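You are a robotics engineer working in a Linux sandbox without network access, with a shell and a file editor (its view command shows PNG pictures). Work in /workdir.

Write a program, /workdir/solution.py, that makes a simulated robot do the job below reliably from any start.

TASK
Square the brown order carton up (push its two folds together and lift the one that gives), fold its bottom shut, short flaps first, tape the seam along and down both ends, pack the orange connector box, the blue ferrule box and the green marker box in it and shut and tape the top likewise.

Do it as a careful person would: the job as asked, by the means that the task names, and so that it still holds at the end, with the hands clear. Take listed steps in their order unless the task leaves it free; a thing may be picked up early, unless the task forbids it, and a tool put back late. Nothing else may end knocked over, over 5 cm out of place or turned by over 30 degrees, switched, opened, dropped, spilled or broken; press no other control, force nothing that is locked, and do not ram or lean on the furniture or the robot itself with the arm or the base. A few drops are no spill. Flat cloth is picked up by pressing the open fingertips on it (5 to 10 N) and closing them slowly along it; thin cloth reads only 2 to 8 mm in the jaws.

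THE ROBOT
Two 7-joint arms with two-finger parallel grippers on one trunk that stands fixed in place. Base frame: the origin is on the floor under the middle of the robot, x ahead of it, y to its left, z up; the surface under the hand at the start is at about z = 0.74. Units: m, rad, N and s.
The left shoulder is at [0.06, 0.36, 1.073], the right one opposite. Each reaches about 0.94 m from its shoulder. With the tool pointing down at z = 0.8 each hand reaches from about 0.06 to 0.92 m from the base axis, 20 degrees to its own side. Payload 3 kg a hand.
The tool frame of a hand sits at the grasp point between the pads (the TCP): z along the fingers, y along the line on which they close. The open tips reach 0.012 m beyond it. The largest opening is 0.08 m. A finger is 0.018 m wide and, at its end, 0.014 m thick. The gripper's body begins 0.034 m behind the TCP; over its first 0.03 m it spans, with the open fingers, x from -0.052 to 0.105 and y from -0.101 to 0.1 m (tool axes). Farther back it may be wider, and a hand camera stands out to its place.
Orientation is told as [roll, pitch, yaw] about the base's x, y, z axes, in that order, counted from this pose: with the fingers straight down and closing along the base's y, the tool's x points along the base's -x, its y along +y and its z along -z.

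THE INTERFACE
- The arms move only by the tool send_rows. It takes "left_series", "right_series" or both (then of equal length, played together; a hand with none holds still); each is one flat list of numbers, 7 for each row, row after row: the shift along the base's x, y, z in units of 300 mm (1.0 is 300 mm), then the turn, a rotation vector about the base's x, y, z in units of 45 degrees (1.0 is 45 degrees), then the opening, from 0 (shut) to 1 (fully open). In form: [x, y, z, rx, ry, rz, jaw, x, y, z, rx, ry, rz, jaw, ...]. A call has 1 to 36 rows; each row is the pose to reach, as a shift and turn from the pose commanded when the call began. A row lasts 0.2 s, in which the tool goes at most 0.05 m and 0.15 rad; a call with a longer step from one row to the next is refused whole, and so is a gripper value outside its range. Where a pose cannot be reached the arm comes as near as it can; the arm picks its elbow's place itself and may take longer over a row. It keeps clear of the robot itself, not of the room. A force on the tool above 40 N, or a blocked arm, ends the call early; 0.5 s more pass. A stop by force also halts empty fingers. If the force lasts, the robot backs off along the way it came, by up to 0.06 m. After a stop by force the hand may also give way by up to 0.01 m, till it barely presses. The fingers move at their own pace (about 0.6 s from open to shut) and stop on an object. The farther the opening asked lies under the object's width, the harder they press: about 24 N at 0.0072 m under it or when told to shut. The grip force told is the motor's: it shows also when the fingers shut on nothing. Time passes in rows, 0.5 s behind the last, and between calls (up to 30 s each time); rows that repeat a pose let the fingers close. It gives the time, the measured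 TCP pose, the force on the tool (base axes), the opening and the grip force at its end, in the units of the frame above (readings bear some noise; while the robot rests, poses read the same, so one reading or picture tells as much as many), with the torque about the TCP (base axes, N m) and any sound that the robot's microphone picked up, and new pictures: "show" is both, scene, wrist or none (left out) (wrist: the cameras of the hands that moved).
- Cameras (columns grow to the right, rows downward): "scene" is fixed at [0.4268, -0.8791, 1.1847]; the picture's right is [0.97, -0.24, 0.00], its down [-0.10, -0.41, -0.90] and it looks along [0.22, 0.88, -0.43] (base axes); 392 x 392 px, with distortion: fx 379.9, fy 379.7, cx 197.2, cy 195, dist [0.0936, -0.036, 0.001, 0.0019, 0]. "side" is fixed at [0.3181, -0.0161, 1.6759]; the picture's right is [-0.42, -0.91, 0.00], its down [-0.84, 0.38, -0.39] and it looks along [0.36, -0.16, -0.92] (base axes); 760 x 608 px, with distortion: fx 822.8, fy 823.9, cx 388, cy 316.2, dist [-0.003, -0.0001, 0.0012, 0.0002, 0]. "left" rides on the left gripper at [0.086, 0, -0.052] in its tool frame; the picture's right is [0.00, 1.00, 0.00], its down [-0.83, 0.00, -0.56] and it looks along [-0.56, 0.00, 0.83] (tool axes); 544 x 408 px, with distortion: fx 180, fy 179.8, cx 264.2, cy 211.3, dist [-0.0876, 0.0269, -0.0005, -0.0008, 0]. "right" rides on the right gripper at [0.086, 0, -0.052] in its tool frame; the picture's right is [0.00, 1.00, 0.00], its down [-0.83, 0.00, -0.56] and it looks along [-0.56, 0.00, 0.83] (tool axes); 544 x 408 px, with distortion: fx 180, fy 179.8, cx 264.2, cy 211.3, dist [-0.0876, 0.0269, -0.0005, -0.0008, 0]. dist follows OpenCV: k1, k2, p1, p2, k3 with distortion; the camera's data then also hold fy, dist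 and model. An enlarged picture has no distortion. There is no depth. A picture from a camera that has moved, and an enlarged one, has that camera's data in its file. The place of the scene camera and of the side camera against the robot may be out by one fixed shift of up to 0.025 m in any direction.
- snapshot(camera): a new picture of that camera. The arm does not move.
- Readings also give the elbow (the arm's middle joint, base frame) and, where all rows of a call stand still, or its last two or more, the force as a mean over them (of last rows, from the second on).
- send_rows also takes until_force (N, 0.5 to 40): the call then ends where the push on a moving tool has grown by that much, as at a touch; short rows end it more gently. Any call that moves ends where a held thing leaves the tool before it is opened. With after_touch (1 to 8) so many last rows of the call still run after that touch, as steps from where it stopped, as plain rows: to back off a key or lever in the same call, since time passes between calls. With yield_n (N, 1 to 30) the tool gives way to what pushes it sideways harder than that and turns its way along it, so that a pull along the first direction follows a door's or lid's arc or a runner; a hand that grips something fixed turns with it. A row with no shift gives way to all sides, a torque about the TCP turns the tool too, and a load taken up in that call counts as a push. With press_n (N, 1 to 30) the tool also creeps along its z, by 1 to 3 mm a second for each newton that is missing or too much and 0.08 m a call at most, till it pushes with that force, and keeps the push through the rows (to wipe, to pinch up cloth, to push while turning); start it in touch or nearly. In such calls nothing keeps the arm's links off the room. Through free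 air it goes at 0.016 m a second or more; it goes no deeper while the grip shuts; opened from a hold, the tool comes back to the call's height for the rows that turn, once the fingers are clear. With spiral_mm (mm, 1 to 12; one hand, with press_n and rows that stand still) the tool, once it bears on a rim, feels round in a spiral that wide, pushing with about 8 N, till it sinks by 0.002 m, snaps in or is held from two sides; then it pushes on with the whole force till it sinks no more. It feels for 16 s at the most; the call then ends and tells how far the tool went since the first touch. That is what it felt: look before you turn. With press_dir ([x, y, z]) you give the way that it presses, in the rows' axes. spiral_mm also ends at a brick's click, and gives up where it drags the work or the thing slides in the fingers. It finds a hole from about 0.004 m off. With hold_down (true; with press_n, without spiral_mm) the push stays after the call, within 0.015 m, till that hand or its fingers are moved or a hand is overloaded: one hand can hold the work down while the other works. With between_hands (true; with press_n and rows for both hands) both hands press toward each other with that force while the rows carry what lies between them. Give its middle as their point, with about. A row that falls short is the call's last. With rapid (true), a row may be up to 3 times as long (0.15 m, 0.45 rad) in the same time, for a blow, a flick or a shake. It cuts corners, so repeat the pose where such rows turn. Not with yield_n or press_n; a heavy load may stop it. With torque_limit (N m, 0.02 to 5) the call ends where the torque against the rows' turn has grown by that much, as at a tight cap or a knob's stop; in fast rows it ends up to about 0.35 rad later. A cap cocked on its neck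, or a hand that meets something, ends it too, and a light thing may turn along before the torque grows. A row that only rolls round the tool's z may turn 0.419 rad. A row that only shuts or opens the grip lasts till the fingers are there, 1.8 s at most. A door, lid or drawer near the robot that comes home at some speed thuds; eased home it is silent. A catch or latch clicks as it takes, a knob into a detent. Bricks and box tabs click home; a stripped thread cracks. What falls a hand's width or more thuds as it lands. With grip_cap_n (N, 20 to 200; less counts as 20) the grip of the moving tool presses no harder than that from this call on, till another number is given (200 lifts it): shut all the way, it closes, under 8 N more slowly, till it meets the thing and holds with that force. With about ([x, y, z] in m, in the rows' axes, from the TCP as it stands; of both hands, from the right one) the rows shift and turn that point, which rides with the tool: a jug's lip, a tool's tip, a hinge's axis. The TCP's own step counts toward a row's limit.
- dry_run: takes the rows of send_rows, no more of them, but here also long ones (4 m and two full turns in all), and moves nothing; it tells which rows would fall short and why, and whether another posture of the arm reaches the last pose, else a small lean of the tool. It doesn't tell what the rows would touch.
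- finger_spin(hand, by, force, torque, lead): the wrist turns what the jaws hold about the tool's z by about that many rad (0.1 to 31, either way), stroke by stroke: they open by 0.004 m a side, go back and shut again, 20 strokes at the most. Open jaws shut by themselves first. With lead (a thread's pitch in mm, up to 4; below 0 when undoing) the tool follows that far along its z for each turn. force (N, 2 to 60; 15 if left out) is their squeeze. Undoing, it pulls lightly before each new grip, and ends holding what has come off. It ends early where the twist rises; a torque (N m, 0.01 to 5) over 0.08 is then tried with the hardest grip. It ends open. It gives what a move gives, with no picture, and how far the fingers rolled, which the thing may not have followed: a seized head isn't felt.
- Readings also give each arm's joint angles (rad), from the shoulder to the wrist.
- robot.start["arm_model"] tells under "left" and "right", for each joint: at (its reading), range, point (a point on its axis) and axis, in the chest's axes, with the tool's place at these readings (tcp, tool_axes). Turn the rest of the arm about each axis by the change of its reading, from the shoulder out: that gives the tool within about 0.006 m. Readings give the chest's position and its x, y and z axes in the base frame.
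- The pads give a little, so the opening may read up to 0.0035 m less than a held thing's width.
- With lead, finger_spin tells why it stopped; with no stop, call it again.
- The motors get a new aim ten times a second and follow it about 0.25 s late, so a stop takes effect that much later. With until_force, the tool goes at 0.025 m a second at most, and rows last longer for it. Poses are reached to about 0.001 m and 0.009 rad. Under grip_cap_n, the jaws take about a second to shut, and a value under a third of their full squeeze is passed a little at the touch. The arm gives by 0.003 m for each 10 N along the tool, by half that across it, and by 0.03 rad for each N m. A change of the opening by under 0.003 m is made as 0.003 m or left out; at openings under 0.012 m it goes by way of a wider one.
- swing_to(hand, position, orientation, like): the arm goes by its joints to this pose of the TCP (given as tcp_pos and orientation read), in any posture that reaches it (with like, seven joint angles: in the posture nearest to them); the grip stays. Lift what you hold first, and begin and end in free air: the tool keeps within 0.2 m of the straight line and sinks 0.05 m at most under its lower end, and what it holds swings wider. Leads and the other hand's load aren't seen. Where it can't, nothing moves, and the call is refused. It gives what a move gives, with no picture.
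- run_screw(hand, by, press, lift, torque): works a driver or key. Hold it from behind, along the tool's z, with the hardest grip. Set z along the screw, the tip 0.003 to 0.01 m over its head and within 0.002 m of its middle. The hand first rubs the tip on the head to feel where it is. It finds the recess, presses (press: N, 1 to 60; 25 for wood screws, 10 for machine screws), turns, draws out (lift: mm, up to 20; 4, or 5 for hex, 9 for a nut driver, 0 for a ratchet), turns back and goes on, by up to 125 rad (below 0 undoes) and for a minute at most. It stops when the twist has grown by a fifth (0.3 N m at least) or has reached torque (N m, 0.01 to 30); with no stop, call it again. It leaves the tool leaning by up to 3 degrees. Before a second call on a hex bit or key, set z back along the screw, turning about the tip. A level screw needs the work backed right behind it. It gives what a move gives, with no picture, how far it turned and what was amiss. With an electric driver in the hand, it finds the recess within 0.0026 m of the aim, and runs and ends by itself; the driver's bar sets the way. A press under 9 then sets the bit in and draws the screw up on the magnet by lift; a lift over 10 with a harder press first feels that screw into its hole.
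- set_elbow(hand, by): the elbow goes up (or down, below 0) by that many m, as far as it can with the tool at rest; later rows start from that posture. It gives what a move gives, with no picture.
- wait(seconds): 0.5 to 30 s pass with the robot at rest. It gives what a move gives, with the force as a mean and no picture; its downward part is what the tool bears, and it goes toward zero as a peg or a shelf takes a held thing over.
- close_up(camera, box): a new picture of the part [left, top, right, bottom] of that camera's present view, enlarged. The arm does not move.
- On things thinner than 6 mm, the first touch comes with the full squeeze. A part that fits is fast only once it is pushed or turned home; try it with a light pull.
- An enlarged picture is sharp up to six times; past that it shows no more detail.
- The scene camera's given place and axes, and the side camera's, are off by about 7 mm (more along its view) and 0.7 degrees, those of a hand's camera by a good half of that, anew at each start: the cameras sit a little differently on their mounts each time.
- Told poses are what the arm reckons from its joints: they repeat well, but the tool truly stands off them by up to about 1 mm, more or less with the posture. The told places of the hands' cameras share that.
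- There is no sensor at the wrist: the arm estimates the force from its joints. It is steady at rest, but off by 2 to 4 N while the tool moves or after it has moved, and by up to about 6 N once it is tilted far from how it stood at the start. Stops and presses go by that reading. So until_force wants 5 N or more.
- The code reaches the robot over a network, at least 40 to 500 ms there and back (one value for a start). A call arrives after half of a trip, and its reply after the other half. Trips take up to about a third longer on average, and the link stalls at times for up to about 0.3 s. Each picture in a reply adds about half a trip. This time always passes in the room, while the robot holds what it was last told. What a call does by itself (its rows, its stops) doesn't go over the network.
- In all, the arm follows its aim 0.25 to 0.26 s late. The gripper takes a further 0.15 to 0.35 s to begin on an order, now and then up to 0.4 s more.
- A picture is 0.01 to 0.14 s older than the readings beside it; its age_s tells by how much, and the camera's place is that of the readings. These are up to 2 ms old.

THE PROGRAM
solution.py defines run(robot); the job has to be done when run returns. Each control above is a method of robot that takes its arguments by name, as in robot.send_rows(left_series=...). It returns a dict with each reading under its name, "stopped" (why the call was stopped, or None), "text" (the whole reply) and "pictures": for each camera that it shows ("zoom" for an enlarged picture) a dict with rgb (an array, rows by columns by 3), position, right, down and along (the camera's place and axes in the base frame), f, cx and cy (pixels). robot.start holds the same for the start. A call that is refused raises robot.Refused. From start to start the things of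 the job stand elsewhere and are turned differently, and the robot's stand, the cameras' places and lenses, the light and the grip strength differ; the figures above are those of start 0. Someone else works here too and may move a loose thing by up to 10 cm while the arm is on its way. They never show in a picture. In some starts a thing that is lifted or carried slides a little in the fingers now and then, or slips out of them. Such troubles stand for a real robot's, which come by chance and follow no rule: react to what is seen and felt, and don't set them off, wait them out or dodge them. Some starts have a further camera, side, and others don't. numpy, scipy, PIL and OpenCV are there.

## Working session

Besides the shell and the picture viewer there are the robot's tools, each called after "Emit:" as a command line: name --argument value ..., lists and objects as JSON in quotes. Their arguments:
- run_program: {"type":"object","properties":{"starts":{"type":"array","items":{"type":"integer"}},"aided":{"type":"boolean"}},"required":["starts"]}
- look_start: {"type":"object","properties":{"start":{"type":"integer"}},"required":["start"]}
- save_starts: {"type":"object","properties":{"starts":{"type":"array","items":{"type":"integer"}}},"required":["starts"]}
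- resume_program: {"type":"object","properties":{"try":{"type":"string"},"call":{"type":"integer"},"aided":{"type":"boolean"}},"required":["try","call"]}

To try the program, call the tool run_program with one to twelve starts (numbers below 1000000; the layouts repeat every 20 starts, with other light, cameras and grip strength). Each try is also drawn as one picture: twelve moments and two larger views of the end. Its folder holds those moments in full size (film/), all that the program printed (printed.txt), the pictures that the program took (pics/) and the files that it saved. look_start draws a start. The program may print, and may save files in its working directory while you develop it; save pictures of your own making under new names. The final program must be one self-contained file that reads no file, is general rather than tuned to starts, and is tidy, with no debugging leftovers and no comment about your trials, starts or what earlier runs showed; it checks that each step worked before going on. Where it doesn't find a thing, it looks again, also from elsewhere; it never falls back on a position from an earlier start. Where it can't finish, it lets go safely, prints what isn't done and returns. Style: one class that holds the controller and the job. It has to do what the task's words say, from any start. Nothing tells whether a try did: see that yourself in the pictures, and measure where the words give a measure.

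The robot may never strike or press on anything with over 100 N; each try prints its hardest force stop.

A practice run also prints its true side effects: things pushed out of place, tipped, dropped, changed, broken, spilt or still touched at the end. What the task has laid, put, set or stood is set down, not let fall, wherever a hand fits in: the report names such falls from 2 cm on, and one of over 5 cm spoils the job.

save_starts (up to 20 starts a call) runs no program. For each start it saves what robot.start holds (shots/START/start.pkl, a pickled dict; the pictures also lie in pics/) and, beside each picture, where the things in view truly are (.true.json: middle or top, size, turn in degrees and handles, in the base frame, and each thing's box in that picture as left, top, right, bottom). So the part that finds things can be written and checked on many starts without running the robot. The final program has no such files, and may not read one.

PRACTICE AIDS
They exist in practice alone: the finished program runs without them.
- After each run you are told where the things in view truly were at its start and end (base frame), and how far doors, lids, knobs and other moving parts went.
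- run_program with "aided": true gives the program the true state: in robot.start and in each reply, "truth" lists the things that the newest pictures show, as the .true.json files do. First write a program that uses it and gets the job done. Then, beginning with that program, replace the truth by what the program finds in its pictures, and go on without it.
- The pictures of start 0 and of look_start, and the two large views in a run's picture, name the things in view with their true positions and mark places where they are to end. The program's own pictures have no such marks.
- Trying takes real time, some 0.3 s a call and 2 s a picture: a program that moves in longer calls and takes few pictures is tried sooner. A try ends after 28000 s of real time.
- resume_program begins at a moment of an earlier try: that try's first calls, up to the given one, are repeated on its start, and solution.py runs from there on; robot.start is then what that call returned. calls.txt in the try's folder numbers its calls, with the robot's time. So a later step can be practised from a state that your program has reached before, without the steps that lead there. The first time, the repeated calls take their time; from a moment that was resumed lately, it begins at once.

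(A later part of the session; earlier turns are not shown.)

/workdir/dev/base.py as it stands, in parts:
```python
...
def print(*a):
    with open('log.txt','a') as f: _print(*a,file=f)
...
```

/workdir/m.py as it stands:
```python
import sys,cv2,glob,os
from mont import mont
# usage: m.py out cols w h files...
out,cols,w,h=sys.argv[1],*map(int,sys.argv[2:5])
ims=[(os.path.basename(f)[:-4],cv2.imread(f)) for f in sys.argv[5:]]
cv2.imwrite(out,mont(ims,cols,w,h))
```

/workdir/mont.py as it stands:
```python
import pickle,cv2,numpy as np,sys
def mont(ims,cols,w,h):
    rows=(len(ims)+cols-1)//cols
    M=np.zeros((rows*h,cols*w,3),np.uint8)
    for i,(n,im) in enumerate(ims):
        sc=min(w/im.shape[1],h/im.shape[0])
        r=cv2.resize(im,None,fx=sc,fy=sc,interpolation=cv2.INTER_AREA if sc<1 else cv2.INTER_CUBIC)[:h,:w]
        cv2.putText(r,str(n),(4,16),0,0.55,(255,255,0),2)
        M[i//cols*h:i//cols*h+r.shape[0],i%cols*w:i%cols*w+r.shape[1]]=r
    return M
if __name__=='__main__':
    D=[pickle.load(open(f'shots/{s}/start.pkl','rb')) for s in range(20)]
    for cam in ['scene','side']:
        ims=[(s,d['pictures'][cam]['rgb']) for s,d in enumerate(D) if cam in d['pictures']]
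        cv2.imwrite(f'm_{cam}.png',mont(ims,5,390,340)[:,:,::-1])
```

Emit:
run_program --starts '[32,38]' --aided true

```text
start 32: the program ran to its end; ended at 227 s after 109 calls; force stops 0; side effects: oc gun is still touched; picture: runs/035_start32/film.png
truly, at the start (base frame, m): brown order carton middle [0.53, -0.122, 0.742], turned -87.0 degrees; orange connector box middle [0.429, 0.093, 0.76], turned -53.0 degrees; brown order carton inside top [0.485, -0.124, 0.823], turned -87.0 degrees; blue ferrule box middle [0.574, 0.065, 0.758], turned -179.0 degrees; green marker box middle [0.735, 0.05, 0.756], turned -55.0 degrees; brown order carton back wall middle [0.537, -0.282, 0.751], turned to 178.0 degrees (shut 90.0, open 0.0); brown order carton right wall middle [0.538, -0.312, 0.745], turned to 2.0 degrees (shut 90.0, open 0.0); blue tape gun middle [0.562, -0.501, 0.769], turned 18.0 degrees; brown order carton right top flap middle [0.625, -0.308, 0.745], turned to -0.0 degrees (shut 90.0, open 0.0); brown order carton back top flap middle [0.628, -0.278, 0.751], turned to 0.0 degrees (shut 90.0, open 0.0); brown order carton right bottom flap middle [0.451, -0.316, 0.745], turned to -0.0 degrees (shut 90.0, open 0.0); brown order carton back bottom flap middle [0.446, -0.286, 0.751], turned to 0.0 degrees (shut 90.0, open 0.0); brown order carton left top flap middle [0.616, -0.088, 0.748], turned to 0.0 degrees (shut 90.0, open 0.0); brown order carton left wall middle [0.528, -0.092, 0.748], turned to 2.0 degrees (shut 90.0, open 0.0); brown order carton front top flap middle [0.621, -0.118, 0.742], turned to 0.0 degrees (shut 90.0, open 0.0); brown order carton front bottom flap middle [0.439, -0.126, 0.742], turned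 to 0.0 degrees (shut 90.0, open 0.0)
truly, at the end (base frame, m): brown order carton middle [0.493, -0.007, 0.871], turned 0.0 degrees; orange connector box middle [0.718, 0.32, 0.76], turned -90.0 degrees; brown order carton inside top [0.493, 0.075, 0.916], turned 0.0 degrees; blue ferrule box middle [0.631, 0.32, 0.758], turned 90.0 degrees; green marker box middle [0.8, 0.32, 0.756], turned -90.0 degrees; blue tape gun middle [0.398, 0.071, 1.212], turned -100.0 degrees; brown order carton back bottom flap middle [0.5, 0.116, 0.922], turned to 90.3 degrees (shut 90.0, open 0.0); brown order carton back wall middle [0.5, 0.157, 0.871], turned to 92.4 degrees (shut 90.0, open 0.0); brown order carton right bottom flap middle [0.568, 0.077, 0.918], turned to 90.0 degrees (shut 90.0, open 0.0); brown order carton left bottom flap middle [0.425, 0.074, 0.918], turned to 90.0 degrees (shut 90.0, open 0.0); brown order carton front bottom flap middle [0.493, 0.034, 0.922], turned to 90.1 degrees (shut 90.0, open 0.0); brown order carton right wall middle [0.608, 0.075, 0.871], turned to 87.6 degrees (shut 90.0, open 0.0); brown order carton left wall middle [0.385, 0.075, 0.871], turned to 87.6 degrees (shut 90.0, open 0.0); brown order carton back top flap middle [0.5, 0.156, 0.78], turned to 1.5 degrees (shut 90.0, open 0.0); brown order carton right top flap middle [0.608, 0.075, 0.784], turned to 0.0 degrees (shut 90.0, open 0.0); brown order carton left top flap middle [0.385, 0.075, 0.784], turned to 0.0 degrees (shut 90.0, open 0.0)
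truly, parts that move: brown order carton back wall turns from 90 (shut) to 0 (open) degrees: 178 at the start, 50.6 to 178 on the way, 92.4 at the end; brown order carton right wall turns from 90 (shut) to 0 (open) degrees: 2 at the start, 2 to 129.4 on the way, 87.6 at the end; brown order carton right top flap turns from 90 (shut) to 0 (open) degrees: -0 at the start, -0 to -0 on the way, 0 at the end; brown order carton back top flap turns from 90 (shut) to 0 (open) degrees: 0 at the start, -1 to 1.5 on the way, 1.5 at the end; brown order carton right bottom flap turns from 90 (shut) to 0 (open) degrees: -0 at the start, -0 to 165.4 on the way, 90 at the end; brown order carton back bottom flap turns from 90 (shut) to 0 (open) degrees: 0 at the start, -0.8 to 90.3 on the way, 90.3 at the end; brown order carton left top flap turns from 90 (shut) to 0 (open) degrees: 0 at the start, 0 to 0 on the way, 0 at the end; brown order carton left wall turns from 90 (shut) to 0 (open) degrees: 2 at the start, 2 to 129.4 on the way, 87.6 at the end

start 38: the program ran to its end; ended at 217 s after 112 calls; force stops 0; side effects: oc gun is still touched; picture: runs/035_start38/film.png
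truly, at the start (base frame, m): brown order carton middle [0.549, -0.192, 0.742], turned -91.0 degrees; orange connector box middle [0.489, 0.146, 0.76], turned 115.0 degrees; brown order carton inside top [0.504, -0.191, 0.823], turned -91.0 degrees; blue ferrule box middle [0.344, 0.098, 0.758], turned -116.0 degrees; green marker box middle [0.592, 0.098, 0.756], turned -107.0 degrees; brown order carton back wall middle [0.546, -0.352, 0.751], turned to 178.0 degrees (shut 90.0, open 0.0); brown order carton back top flap middle [0.637, -0.354, 0.751], turned to 0.0 degrees (shut 90.0, open 0.0); brown order carton back bottom flap middle [0.454, -0.35, 0.751], turned to 0.0 degrees (shut 90.0, open 0.0); brown order carton front top flap middle [0.64, -0.194, 0.742], turned to 0.0 degrees (shut 90.0, open 0.0); brown order carton left wall middle [0.55, -0.162, 0.748], turned to 2.0 degrees (shut 90.0, open 0.0); brown order carton left top flap middle [0.637, -0.164, 0.748], turned to 0.0 degrees (shut 90.0, open 0.0); brown order carton front bottom flap middle [0.458, -0.19, 0.742], turned to 0.0 degrees (shut 90.0, open 0.0); brown order carton left bottom flap middle [0.462, -0.16, 0.748], turned to 0.0 degrees (shut 90.0, open 0.0); carton leaflet middle [0.851, -0.245, 0.873], turned -109.0 degrees; blue tape gun middle [0.535, -0.606, 0.769], turned 18.0 degrees
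truly, at the end (base frame, m): brown order carton middle [0.501, -0.007, 0.871], turned 1.0 degrees; orange connector box middle [0.72, 0.321, 0.76], turned 91.0 degrees; brown order carton inside top [0.5, 0.074, 0.916], turned 1.0 degrees; blue ferrule box middle [0.631, 0.32, 0.758], turned -90.0 degrees; green marker box middle [0.801, 0.321, 0.756], turned -90.0 degrees; blue tape gun middle [0.4, 0.072, 1.212], turned -117.0 degrees; brown order carton back bottom flap middle [0.505, 0.116, 0.922], turned to 90.3 degrees (shut 90.0, open 0.0); brown order carton back wall middle [0.504, 0.156, 0.871], turned to 92.4 degrees (shut 90.0, open 0.0); brown order carton right bottom flap middle [0.574, 0.077, 0.918], turned to 90.0 degrees (shut 90.0, open 0.0); brown order carton left bottom flap middle [0.432, 0.071, 0.918], turned to 90.0 degrees (shut 90.0, open 0.0); brown order carton front bottom flap middle [0.5, 0.033, 0.922], turned to 90.1 degrees (shut 90.0, open 0.0); brown order carton right wall middle [0.615, 0.077, 0.871], turned to 87.6 degrees (shut 90.0, open 0.0); brown order carton left wall middle [0.391, 0.072, 0.871], turned to 87.6 degrees (shut 90.0, open 0.0); brown order carton back top flap middle [0.504, 0.155, 0.78], turned to 1.7 degrees (shut 90.0, open 0.0); brown order carton right top flap middle [0.615, 0.077, 0.784], turned to 0.0 degrees (shut 90.0, open 0.0); brown order carton left top flap middle [0.391, 0.072, 0.784], turned to 0.0 degrees (shut 90.0, open 0.0)
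truly, parts that move: brown order carton back wall turns from 90 (shut) to 0 (open) degrees: 178 at the start, 50.6 to 178 on the way, 92.4 at the end; brown order carton back top flap turns from 90 (shut) to 0 (open) degrees: 0 at the start, -0.7 to 1.7 on the way, 1.7 at the end; brown order carton back bottom flap turns from 90 (shut) to 0 (open) degrees: 0 at the start, -0.8 to 90.3 on the way, 90.3 at the end; brown order carton front top flap turns from 90 (shut) to 0 (open) degrees: 0 at the start, 0 to 1 on the way, 0.7 at the end; brown order carton left wall turns from 90 (shut) to 0 (open) degrees: 2 at the start, 2 to 129.4 on the way, 87.6 at the end; brown order carton left top flap turns from 90 (shut) to 0 (open) degrees: 0 at the start, 0 to 0 on the way, 0 at the end; brown order carton front bottom flap turns from 90 (shut) to 0 (open) degrees: 0 at the start, 0 to 90.3 on the way, 90.1 at the end; brown order carton left bottom flap turns from 90 (shut) to 0 (open) degrees: 0 at the start, 0 to 165.7 on the way, 90 at the end
```

```bash
cd /workdir; for s in 32 38; do grep stop runs/035_start$s/log.txt; grep -A60 '^o168' runs/035_start$s/log.txt | cut -c1-170 | sed 's/w0.0[78].. g.//g; s/\[\[.*//' ; done
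```

```text
o168 #43 t95/221 l p[0.4902 0.2    0.8899] e[ 0.3 -1.9  1.1] F[ 2.  -3.2  2.8] M[-0.12  0.16 -0.17]  | r p[ 0.4915 -0.0801  0.8905] e[0.4 1.8 1.7] F[0.6 4.7 4.4
    d0 kbf=0 ktf=0 kw=92 fbf=0 ftf=1 lbf=166 ltf=0 lw=88 rbf=165 rtf=0 rw=88 
    d1 kbf=0 ktf=0 kw=92 fbf=0 ftf=1 lbf=98 ltf=0 lw=88 rbf=99 rtf=0 rw=88 
[ 0.122 -0.267  0.209  2.283  0.066  1.121 -0.489]
pinch #49 t110/255 l p[0.572  0.0556 0.9834] e[ 0.1 -0.4  0.4] F[0.7 0.5 0.8] M[-0.06  0.12 -0.17] w0.0032 g25 | r p[ 0.4499 -0.2998  1.1003] e[-0.1  0.2  0.3] F[-1.2  2.
    c1 kbf=0 ktf=0 kw=92 fbf=0 ftf=1 lbf=95 ltf=0 lw=88 rbf=95 rtf=0 rw=88 
long #54 t125/300 l p[0.4994 0.1001 0.9391] e[0.9 1.2 2.3] F[-1.   3.5  3.7] M[ 0.02  0.25 -0.2 ]  | r p[0.4997 0.0398 0.9393] e[ 1.2 -1.3  2.5] F[-1.  -4.   7.
    f0 kbf=90 ktf=1 kw=92 fbf=90 ftf=0 lbf=95 ltf=0 lw=88 rbf=95 rtf=0 rw=88 
    f1 kbf=45 ktf=1 kw=92 fbf=46 ftf=0 lbf=93 ltf=0 lw=88 rbf=94 rtf=0 rw=88 
h0 #60 t138/331 l p[0.4172 0.0695 0.9382] e[-0.3 -1.4  4.2] F[-0.8  1.8 10.4] M[-0.06  0.16 -0.1 ] w0.0470 g0 | r p[ 0.5001 -0.2998  1.0503] e[0.1 0.2 0.3] F[ 0.6  0.2 -0
    kbf=90 ktf=1 kw=92 fbf=90 ftf=0 lbf=90 ltf=0 lw=88 rbf=90 rtf=0 rw=88 [0.501 0.153 0.871] ['blue tape gun']
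gun #64 t144/348 r p[ 0.5253 -0.5302  0.7667] e[-0.1  0.6 -0.3] F[-0.5  0.7  1.9] M[-0.09  0.23  0.14] w0.0219 g25 
h1 #67 t155/381 r p[0.7121 0.0717 1.0387] e[0.1 0.2 0.2] F[ 0.7  2.8 -5.3] M[ 0.28 -0.16  0.21] w0.0219 g25 
w(-80, -0.128, -0.06) rot0.1 #68 t156/386 r p[0.6898 0.0715 1.039 ] e[-0.2 -0.1  0.5] F[ 2.5  3.6 -5.5] M[0.28 0.07 0.32] w0.0219 g25 
w(-80, -0.121, -0.06) rot-1.0 #69 t157/389 r p[0.6848 0.0709 1.0386] e[ 1.8 -0.8  0.1] F[ 4.9  1.6 -6.2] M[ 0.26 -0.7   0.27] w0.0219 g25 
w(-80, -0.121, -0.03) rot-0.8 #70 t159/395 r p[0.6846 0.071  1.0686] e[ 1.6 -0.7  0.1] F[ 2.9  2.3 -6.5] M[ 0.45 -0.67 -0.01] w0.0219 g25 
w(-80, -0.121, -0.005) rot-0.9 #71 t161/399 r p[0.6841 0.0707 1.0936] e[ 1.1 -1.   0.1] F[ 3.7  1.3 -6.9] M[ 0.41 -0.78  0.  ] w0.0219 g25 
k0(-80, -0.124, 0.03) rot0.3 #72 t163/405 r p[0.686  0.0714 1.1287] e[ 0.  -0.3  0.2] F[ 0.6  1.2 -6.9] M[ 0.46 -0.05  0.21] w0.0219 g25 
k1(-62, -0.085, 0.03) rot-0.2 #74 t167/418 r p[0.6982 0.0715 1.1001] e[ 0.2 -0.1  0.1] F[ 0.1  2.2 -6.7] M[ 0.38 -0.01  0.15] w0.0219 g24 
t(-62, -0.08, 0.018) rot0.1 #76 t169/423 r p[0.693  0.0713 1.0883] e[-0.  -0.3  0.3] F[ 0.3  1.3 -5.1] M[ 0.37 -0.11  0.32] w0.0219 g25 
t(-62, -0.075, 0.013) rot0.5 #77 t170/426 r p[0.6878 0.0712 1.0836] e[-0.2 -0.4  0.6] F[ 0.2  1.7 -2. ] M[0.34 0.18 0.26] w0.0219 g25 
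t(-62, -0.06, 0.013) rot0.6 #78 t171/430 r p[0.6726 0.072  1.0833] e[-0.4  0.3  0.3] F[ 1.7  1.4 -1.3] M[0.41 0.44 0.24] w0.0219 g25 ['heard: rip']
t(-62, -0.045, 0.011) rot0.7 #79 t173/434 r p[0.6586 0.0721 1.0823] e[0.6 0.3 1.3] F[2.1 2.7 1.5] M[0.21 0.72 0.3 ] w0.0219 g25 ['heard: rip']
k2(-62, -0.03, 0.011) rot0.6 #80 t174/439 r p[0.6434 0.0722 1.0827] e[0.4 0.4 1.7] F[2.8 2.  0.8] M[0.38 0.72 0.31] w0.0219 g25 ['heard: rip']
t(-62, -0.015, 0.009) rot0.6 #82 t176/444 r p[0.6287 0.0719 1.081 ] e[ 0.7 -0.   2. ] F[2.3 2.2 0.8] M[0.52 0.63 0.4 ] w0.0221 g25 ['heard: rip']
k3(-62, 0, 0.009) rot0.7 #83 t177/448 r p[0.6136 0.0716 1.0801] e[ 0.6 -0.4  1.1] F[1.5 1.8 1.5] M[0.62 0.64 0.17] w0.0221 g25 ['heard: rip']
    l0 kbf=90 ktf=1 kw=92 fbf=90 ftf=0 lbf=90 ltf=0 lw=88 rbf=90 rtf=0 rw=88 
left #87 t186/473 l p[0.4988 0.145  0.9378] e[ 1.3 -0.5  8.8] F[ 0.4  0.1 22.1] M[-0.18  0.01 -0.04] w0.0000 g20 
t(-62, 0.04, 0.01) rot0.1 #88 t188/480 r p[0.5731 0.0721 1.081 ] e[ 0.1 -0.1  1. ] F[ 2.5  2.8 -2.4] M[0.38 0.28 0.3 ] w0.0224 g25 ['heard: rip']
k4(-62, 0.1, 0.01) rot0.7 #89 t191/488 r p[0.5129 0.0728 1.0796] e[-0.1  0.4 -0.4] F[ 0.8  2.9 -3.1] M[0.33 0.17 0.38] w0.0224 g25 ['heard: rip, rip']
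k5(-150, 0.135, -0.02) rot0.0 #92 t207/543 r p[0.2198 0.0739 1.0237] e[0.1 0.2 0.1] F[ 1.5  2.8 -5. ] M[0.41 0.1  0.31] w0.0219 g26 
n(-150, 0.127, -0.025) rot0.2 #94 t208/548 r p[0.2274 0.0738 1.019 ] e[-0.3  0.1  0.4] F[-0.5  3.  -4.5] M[0.03 0.18 0.18] w0.0219 g25 
n(-150, 0.123, -0.04) rot0.9 #95 t210/554 r p[0.2303 0.0737 1.0037] e[-1.4  0.   0.1] F[-4.   3.9 -4.1] M[0.16 0.71 0.28] w0.0221 g25 ['heard: rip']
k6(-150, 0.122, -0.06) rot0.9 #96 t211/559 r p[0.2312 0.0737 0.9837] e[-1.5  0.   0.1] F[-3.6  2.6 -4.2] M[0.21 0.73 0.23] w0.0221 g25 
c(-140, 0.122, -0.06) rot0.6 #98 t214/568 r p[0.2554 0.0738 1.0068] e[-0.4  0.2  0.2] F[-1.3  3.7 -8. ] M[0.37 0.59 0.24] w0.0224 g25 
k7(-132, 0.122, -0.06) rot0.3 #99 t216/574 r p[0.2756 0.0739 1.0223] e[-1.3  0.4  0.5] F[-3.6  2.6 -3.9] M[0.29 0.48 0.15] w0.0224 g25 ['heard: snap']
k8(-125, 0.125, -0.06) rot0.6 #101 t218/583 r p[0.2909 0.0744 1.0348] e[-3.1  1.   2.1] F[-10.5   3.6  -1.6] M[ 0.34  0.71 -0.21] w0.0224 g25 
k9(-125, 0.16, -0.06) rot0.0 #103 t220/589 r p[0.2589 0.0735 1.033 ] e[-0.1 -0.1  0.3] F[ 1.8  1.3 -6.2] M[0.37 0.25 0.36] w0.0224 g25 
o(-90, 0.15, 0.15) rot-0.1 #105 t224/602 r p[0.3807 0.0734 1.2568] e[ 0.2  0.4 -0.2] F[-0.3  2.5 -5.9] M[ 0.3  -0.02  0.02] w0.0219 g25 
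    l1 kbf=90 ktf=2 kw=92 fbf=90 ftf=0 lbf=90 ltf=0 lw=88 rbf=90 rtf=0 rw=88 
o168 #46 t93/236 l p[0.4873 0.1997 0.8907] e[ 0.1 -2.7  1.9] F[ 1.8 -2.   1. ] M[-0.32  0.05  0.08]  | r p[ 0.4953 -0.0788  0.8911] e[0.5 2.6 2.3] F[1.  3.1 3.5
    d0 kbf=0 ktf=0 kw=92 fbf=0 ftf=1 lbf=166 ltf=0 lw=88 rbf=164 rtf=0 rw=88 
    d1 kbf=0 ktf=0 kw=92 fbf=0 ftf=1 lbf=101 ltf=0 lw=88 rbf=102 rtf=0 rw=88 
[ 0.115 -0.267  0.218  2.279  0.063  1.124 -0.483]
pinch #52 t107/270 l p[0.5733 0.058  0.983 ] e[-0.2  0.   0. ] F[ 0.7  1.1 -2.7] M[ 0.02  0.39 -0.03] w0.0031 g42 | r p[ 0.4501 -0.2997  1.0997] e[ 0.1  0.3 -0.3] F[0.9 1
    c1 kbf=0 ktf=0 kw=92 fbf=0 ftf=1 lbf=95 ltf=0 lw=88 rbf=96 rtf=0 rw=88 
long #57 t121/315 l p[0.5004 0.1011 0.9395] e[0.4 1.2 2.7] F[-0.2  5.2  5.6] M[-0.04  0.04  0.06]  | r p[0.5006 0.0413 0.9392] e[ 0.6 -0.8  2.4] F[ 0.7 -2.7  7.
    f0 kbf=89 ktf=1 kw=92 fbf=90 ftf=1 lbf=90 ltf=0 lw=88 rbf=90 rtf=0 rw=88 
    f1 kbf=44 ktf=1 kw=92 fbf=45 ftf=1 lbf=89 ltf=0 lw=88 rbf=89 rtf=0 rw=88 
h0 #63 t133/346 l p[0.4197 0.0708 0.9384] e[-0.3 -1.1  4.4] F[-1.8  0.4  9.5] M[0.02 0.14 0.12] w0.0476 g0 | r p[ 0.4998 -0.2995  1.0498] e[-0.2  0.5 -0.2] F[-1.1  0.4  3
    kbf=90 ktf=1 kw=92 fbf=90 ftf=1 lbf=90 ltf=0 lw=88 rbf=90 rtf=0 rw=88 [0.503 0.154 0.871] ['blue tape gun']
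gun #67 t139/363 r p[ 0.4982 -0.6346  0.7668] e[-0.2  1.2 -0.2] F[-0.5  1.1 -0.4] M[-0.11 -0.21  0.21] w0.0218 g42 
h1 #70 t150/403 r p[0.7144 0.0721 1.0385] e[-0.1 -0.4  0. ] F[ 2.2 -2.6 -1.4] M[-0.3   0.01  0.45] w0.0218 g42 
w(-80, -0.128, -0.06) rot0.0 #71 t152/407 r p[0.6922 0.0725 1.0382] e[-0.3 -0.1 -0.3] F[ 0.5 -1.4 -4.2] M[-0.01 -0.04  0.04] w0.0218 g42 
w(-80, -0.121, -0.06) rot-1.2 #72 t153/409 r p[0.6866 0.0719 1.0387] e[ 1.1 -0.8  0.2] F[ 4.8  0.7 -2.9] M[-0.08 -0.47  0.13] w0.0218 g42 
w(-80, -0.121, -0.03) rot-1.1 #73 t154/414 r p[0.6867 0.0722 1.0685] e[ 1.2 -0.5  0. ] F[ 4.9 -2.8 -2. ] M[-0.29 -0.58  0.04] w0.0218 g42 
w(-80, -0.121, -0.005) rot-1.1 #74 t156/417 r p[0.6865 0.0718 1.0928] e[ 1.  -0.9 -0.7] F[ 3.7 -0.6 -3.5] M[-0.05 -0.46  0.13] w0.0218 g42 
k0(-80, -0.124, 0.03) rot0.1 #75 t158/425 r p[0.6885 0.0725 1.129 ] e[ 0.  -0.2  0.5] F[ 1.   0.  -1.5] M[-0.22 -0.11  0.05] w0.0218 g42 
k1(-62, -0.085, 0.03) rot0.2 #77 t162/436 r p[0.7006 0.0725 1.0992] e[ 0.1 -0.1 -0.8] F[ 0.2 -0.3 -2.6] M[-0.07 -0.16  0.03] w0.0218 g42 
t(-62, -0.08, 0.018) rot0.2 #79 t163/440 r p[0.6955 0.0731 1.0882] e[-0.   0.5  0.2] F[ 3.2 -1.6  1.2] M[-0.57  0.02  0.57] w0.0218 g42 
t(-62, -0.075, 0.013) rot0.5 #80 t164/444 r p[0.6903 0.0727 1.084 ] e[-0.2  0.1  1. ] F[ 3.1 -0.4  1.1] M[-0.15  0.    0.36] w0.0218 g42 
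t(-62, -0.06, 0.013) rot0.5 #81 t166/450 r p[0.6756 0.0728 1.0836] e[0.1 0.1 0.6] F[ 0.9 -0.1  5.7] M[-0.43  0.79  0.17] w0.0218 g42 ['heard: rip']
t(-62, -0.045, 0.011) rot0.7 #82 t167/455 r p[0.6609 0.0729 1.0829] e[0.4 0.1 1.9] F[ 1.8 -0.4  5.6] M[-0.02  0.83  0.16] w0.0218 g43 ['heard: rip']
k2(-62, -0.03, 0.011) rot0.9 #83 t168/460 r p[0.6454 0.073  1.0823] e[-0.1  0.1  1.3] F[ 2.3 -1.4  6.4] M[-0.16  0.98  0.33] w0.0218 g41 ['heard: rip']
t(-62, -0.015, 0.009) rot1.2 #85 t170/466 r p[0.6309 0.0732 1.0814] e[0.4 0.3 2.4] F[ 3.9 -1.   9.2] M[-0.32  1.06  0.36] w0.0218 g42 ['heard: rip']
k3(-62, 0, 0.009) rot1.0 #86 t171/470 r p[0.6157 0.0731 1.0818] e[0.2 0.1 2.8] F[2.4 0.1 8.3] M[-0.21  0.97  0.35] w0.0218 g42 ['heard: rip']
    l0 kbf=90 ktf=1 kw=92 fbf=90 ftf=1 lbf=90 ltf=0 lw=88 rbf=90 rtf=0 rw=88 
left #90 t179/494 l p[0.5019 0.1468 0.9383] e[1.9 0.3 9.3] F[ 0.3 -0.6 22.7] M[-0.29  0.09  0.02] w0.0000 g32 
t(-62, 0.04, 0.01) rot0.9 #91 t181/502 r p[0.5757 0.0732 1.0812] e[0.2 0.  1.2] F[ 3.  -2.2  7.6] M[-0.27  0.72  0.3 ] w0.0221 g42 ['heard: rip']
k4(-62, 0.1, 0.01) rot0.8 #92 t184/509 r p[0.5158 0.0738 1.0815] e[0.3 0.4 1.5] F[ 2.3 -0.9  3.8] M[0.03 0.6  0.29] w0.0221 g42 ['heard: rip, rip']
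k5(-150, 0.135, -0.02) rot0.0 #95 t199/554 r p[0.2216 0.0746 1.023 ] e[-0.6 -0.1 -0.6] F[ 2.  -2.3 -2. ] M[-0.08  0.37  0.31] w0.0218 g42 
n(-150, 0.127, -0.025) rot0.4 #97 t200/560 r p[0.2292 0.0749 1.0184] e[-1.   0.2 -0.2] F[ 0.8 -2.2 -1.3] M[-0.45  0.63  0.42] w0.0218 g42 
n(-150, 0.123, -0.04) rot1.4 #98 t202/565 r p[0.2318 0.0748 1.0026] e[-2.4  0.1 -1. ] F[-5.9 -1.1 -0.3] M[-0.31  1.21  0.33] w0.0218 g42 ['heard: rip']
k6(-150, 0.122, -0.06) rot1.4 #99 t203/571 r p[0.2325 0.075  0.983 ] e[-2.7  0.3 -0.6] F[-6.2 -1.2 -1.7] M[-0.24  1.12  0.21] w0.0218 g42 
c(-140, 0.122, -0.06) rot1.0 #101 t205/582 r p[0.2559 0.0745 1.0058] e[-2.4 -0.1 -0.8] F[-3.  -2.  -2.6] M[-0.21  1.02  0.1 ] w0.0221 g43 
k7(-132, 0.122, -0.06) rot0.9 #102 t207/588 r p[0.2769 0.0744 1.0218] e[-2.5 -0.1 -0. ] F[-4.8 -2.7 -0.4] M[-0.47  0.87  0.06] w0.0221 g42 ['heard: snap']
k8(-125, 0.125, -0.06) rot0.5 #104 t209/595 r p[0.294  0.0749 1.0333] e[-2.5  0.5  0.6] F[-5.8 -2.   1.8] M[-0.4   0.78 -0.03] w0.0221 g42 
k9(-125, 0.16, -0.06) rot0.0 #106 t211/602 r p[0.2611 0.0752 1.0323] e[-0.4  0.6 -0.4] F[ 2.5 -0.7 -3.5] M[0.07 0.29 0.23] w0.0221 g42 
o(-90, 0.15, 0.15) rot-0.2 #108 t215/615 r p[0.3828 0.0738 1.2564] e[-0.2 -0.2 -0.6] F[-0.1 -1.2 -2.3] M[-0.32  0.18  0.01] w0.0218 g42 
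    l1 kbf=90 ktf=2 kw=92 fbf=90 ftf=1 lbf=90 ltf=0 lw=88 rbf=90 rtf=0 rw=88 
```

```bash
cd /workdir && python3 m.py v.png 4 380 330 runs/035_start32/{k0,k4,k6,k7,l2,l3}.png runs/035_start38/{l2,l3}.png
```

```text
(no output)
```

View /workdir/v.png

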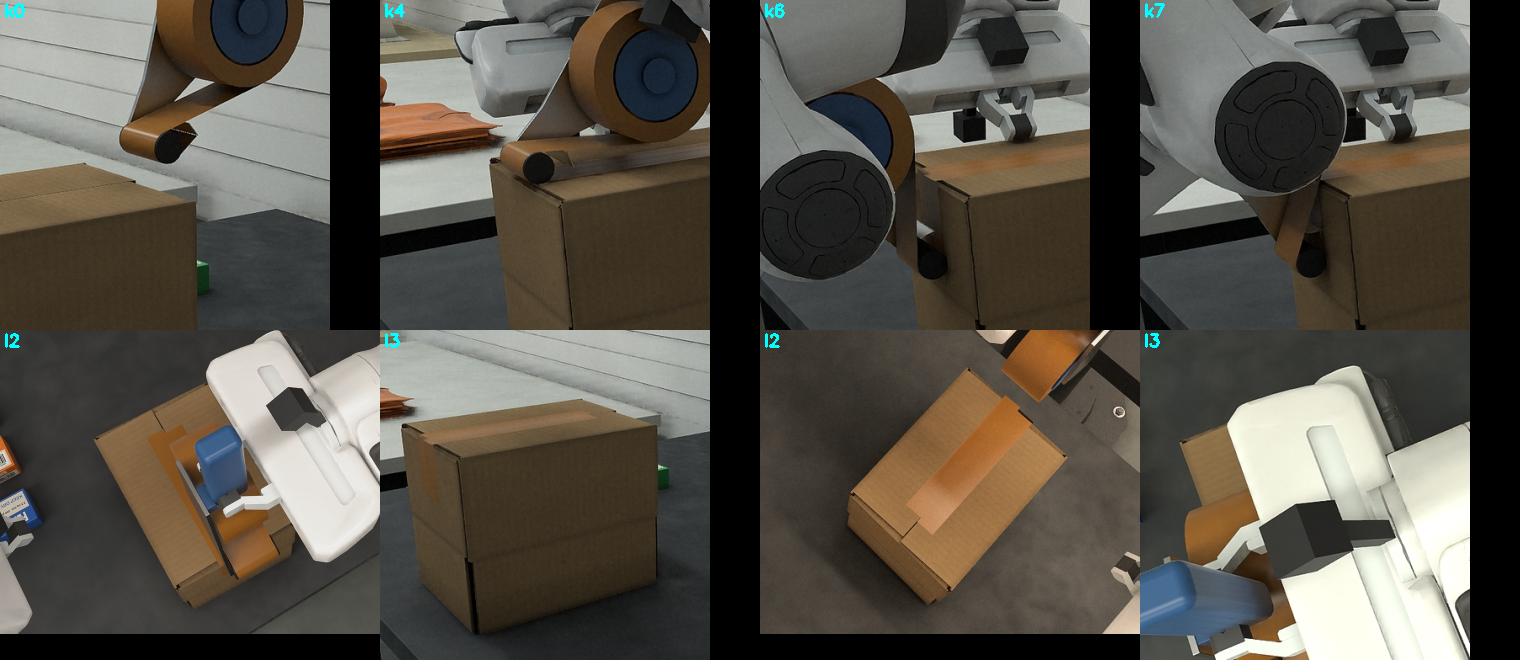

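```bash
cd /workdir && python3 - <<'E'
import cv2,numpy as np
a=cv2.imread('runs/035_start32/l3.png'); b=cv2.imread('runs/035_start38/l2.png'); c=cv2.imread('runs/035_start32/k6.png')
print(a.shape,b.shape,c.shape)
f=lambda im,g:cv2.resize(np.clip(im*g,0,255).astype('uint8'),(int(im.shape[1]*520/im.shape[0]),520))
cv2.imwrite('v.png',np.hstack([f(a[100:600,:520],2.2),f(b,1.),f(c[300:,200:],2.2)]))
E
```

```text
(392, 392, 3) (607, 760, 3) (392, 392, 3)
```

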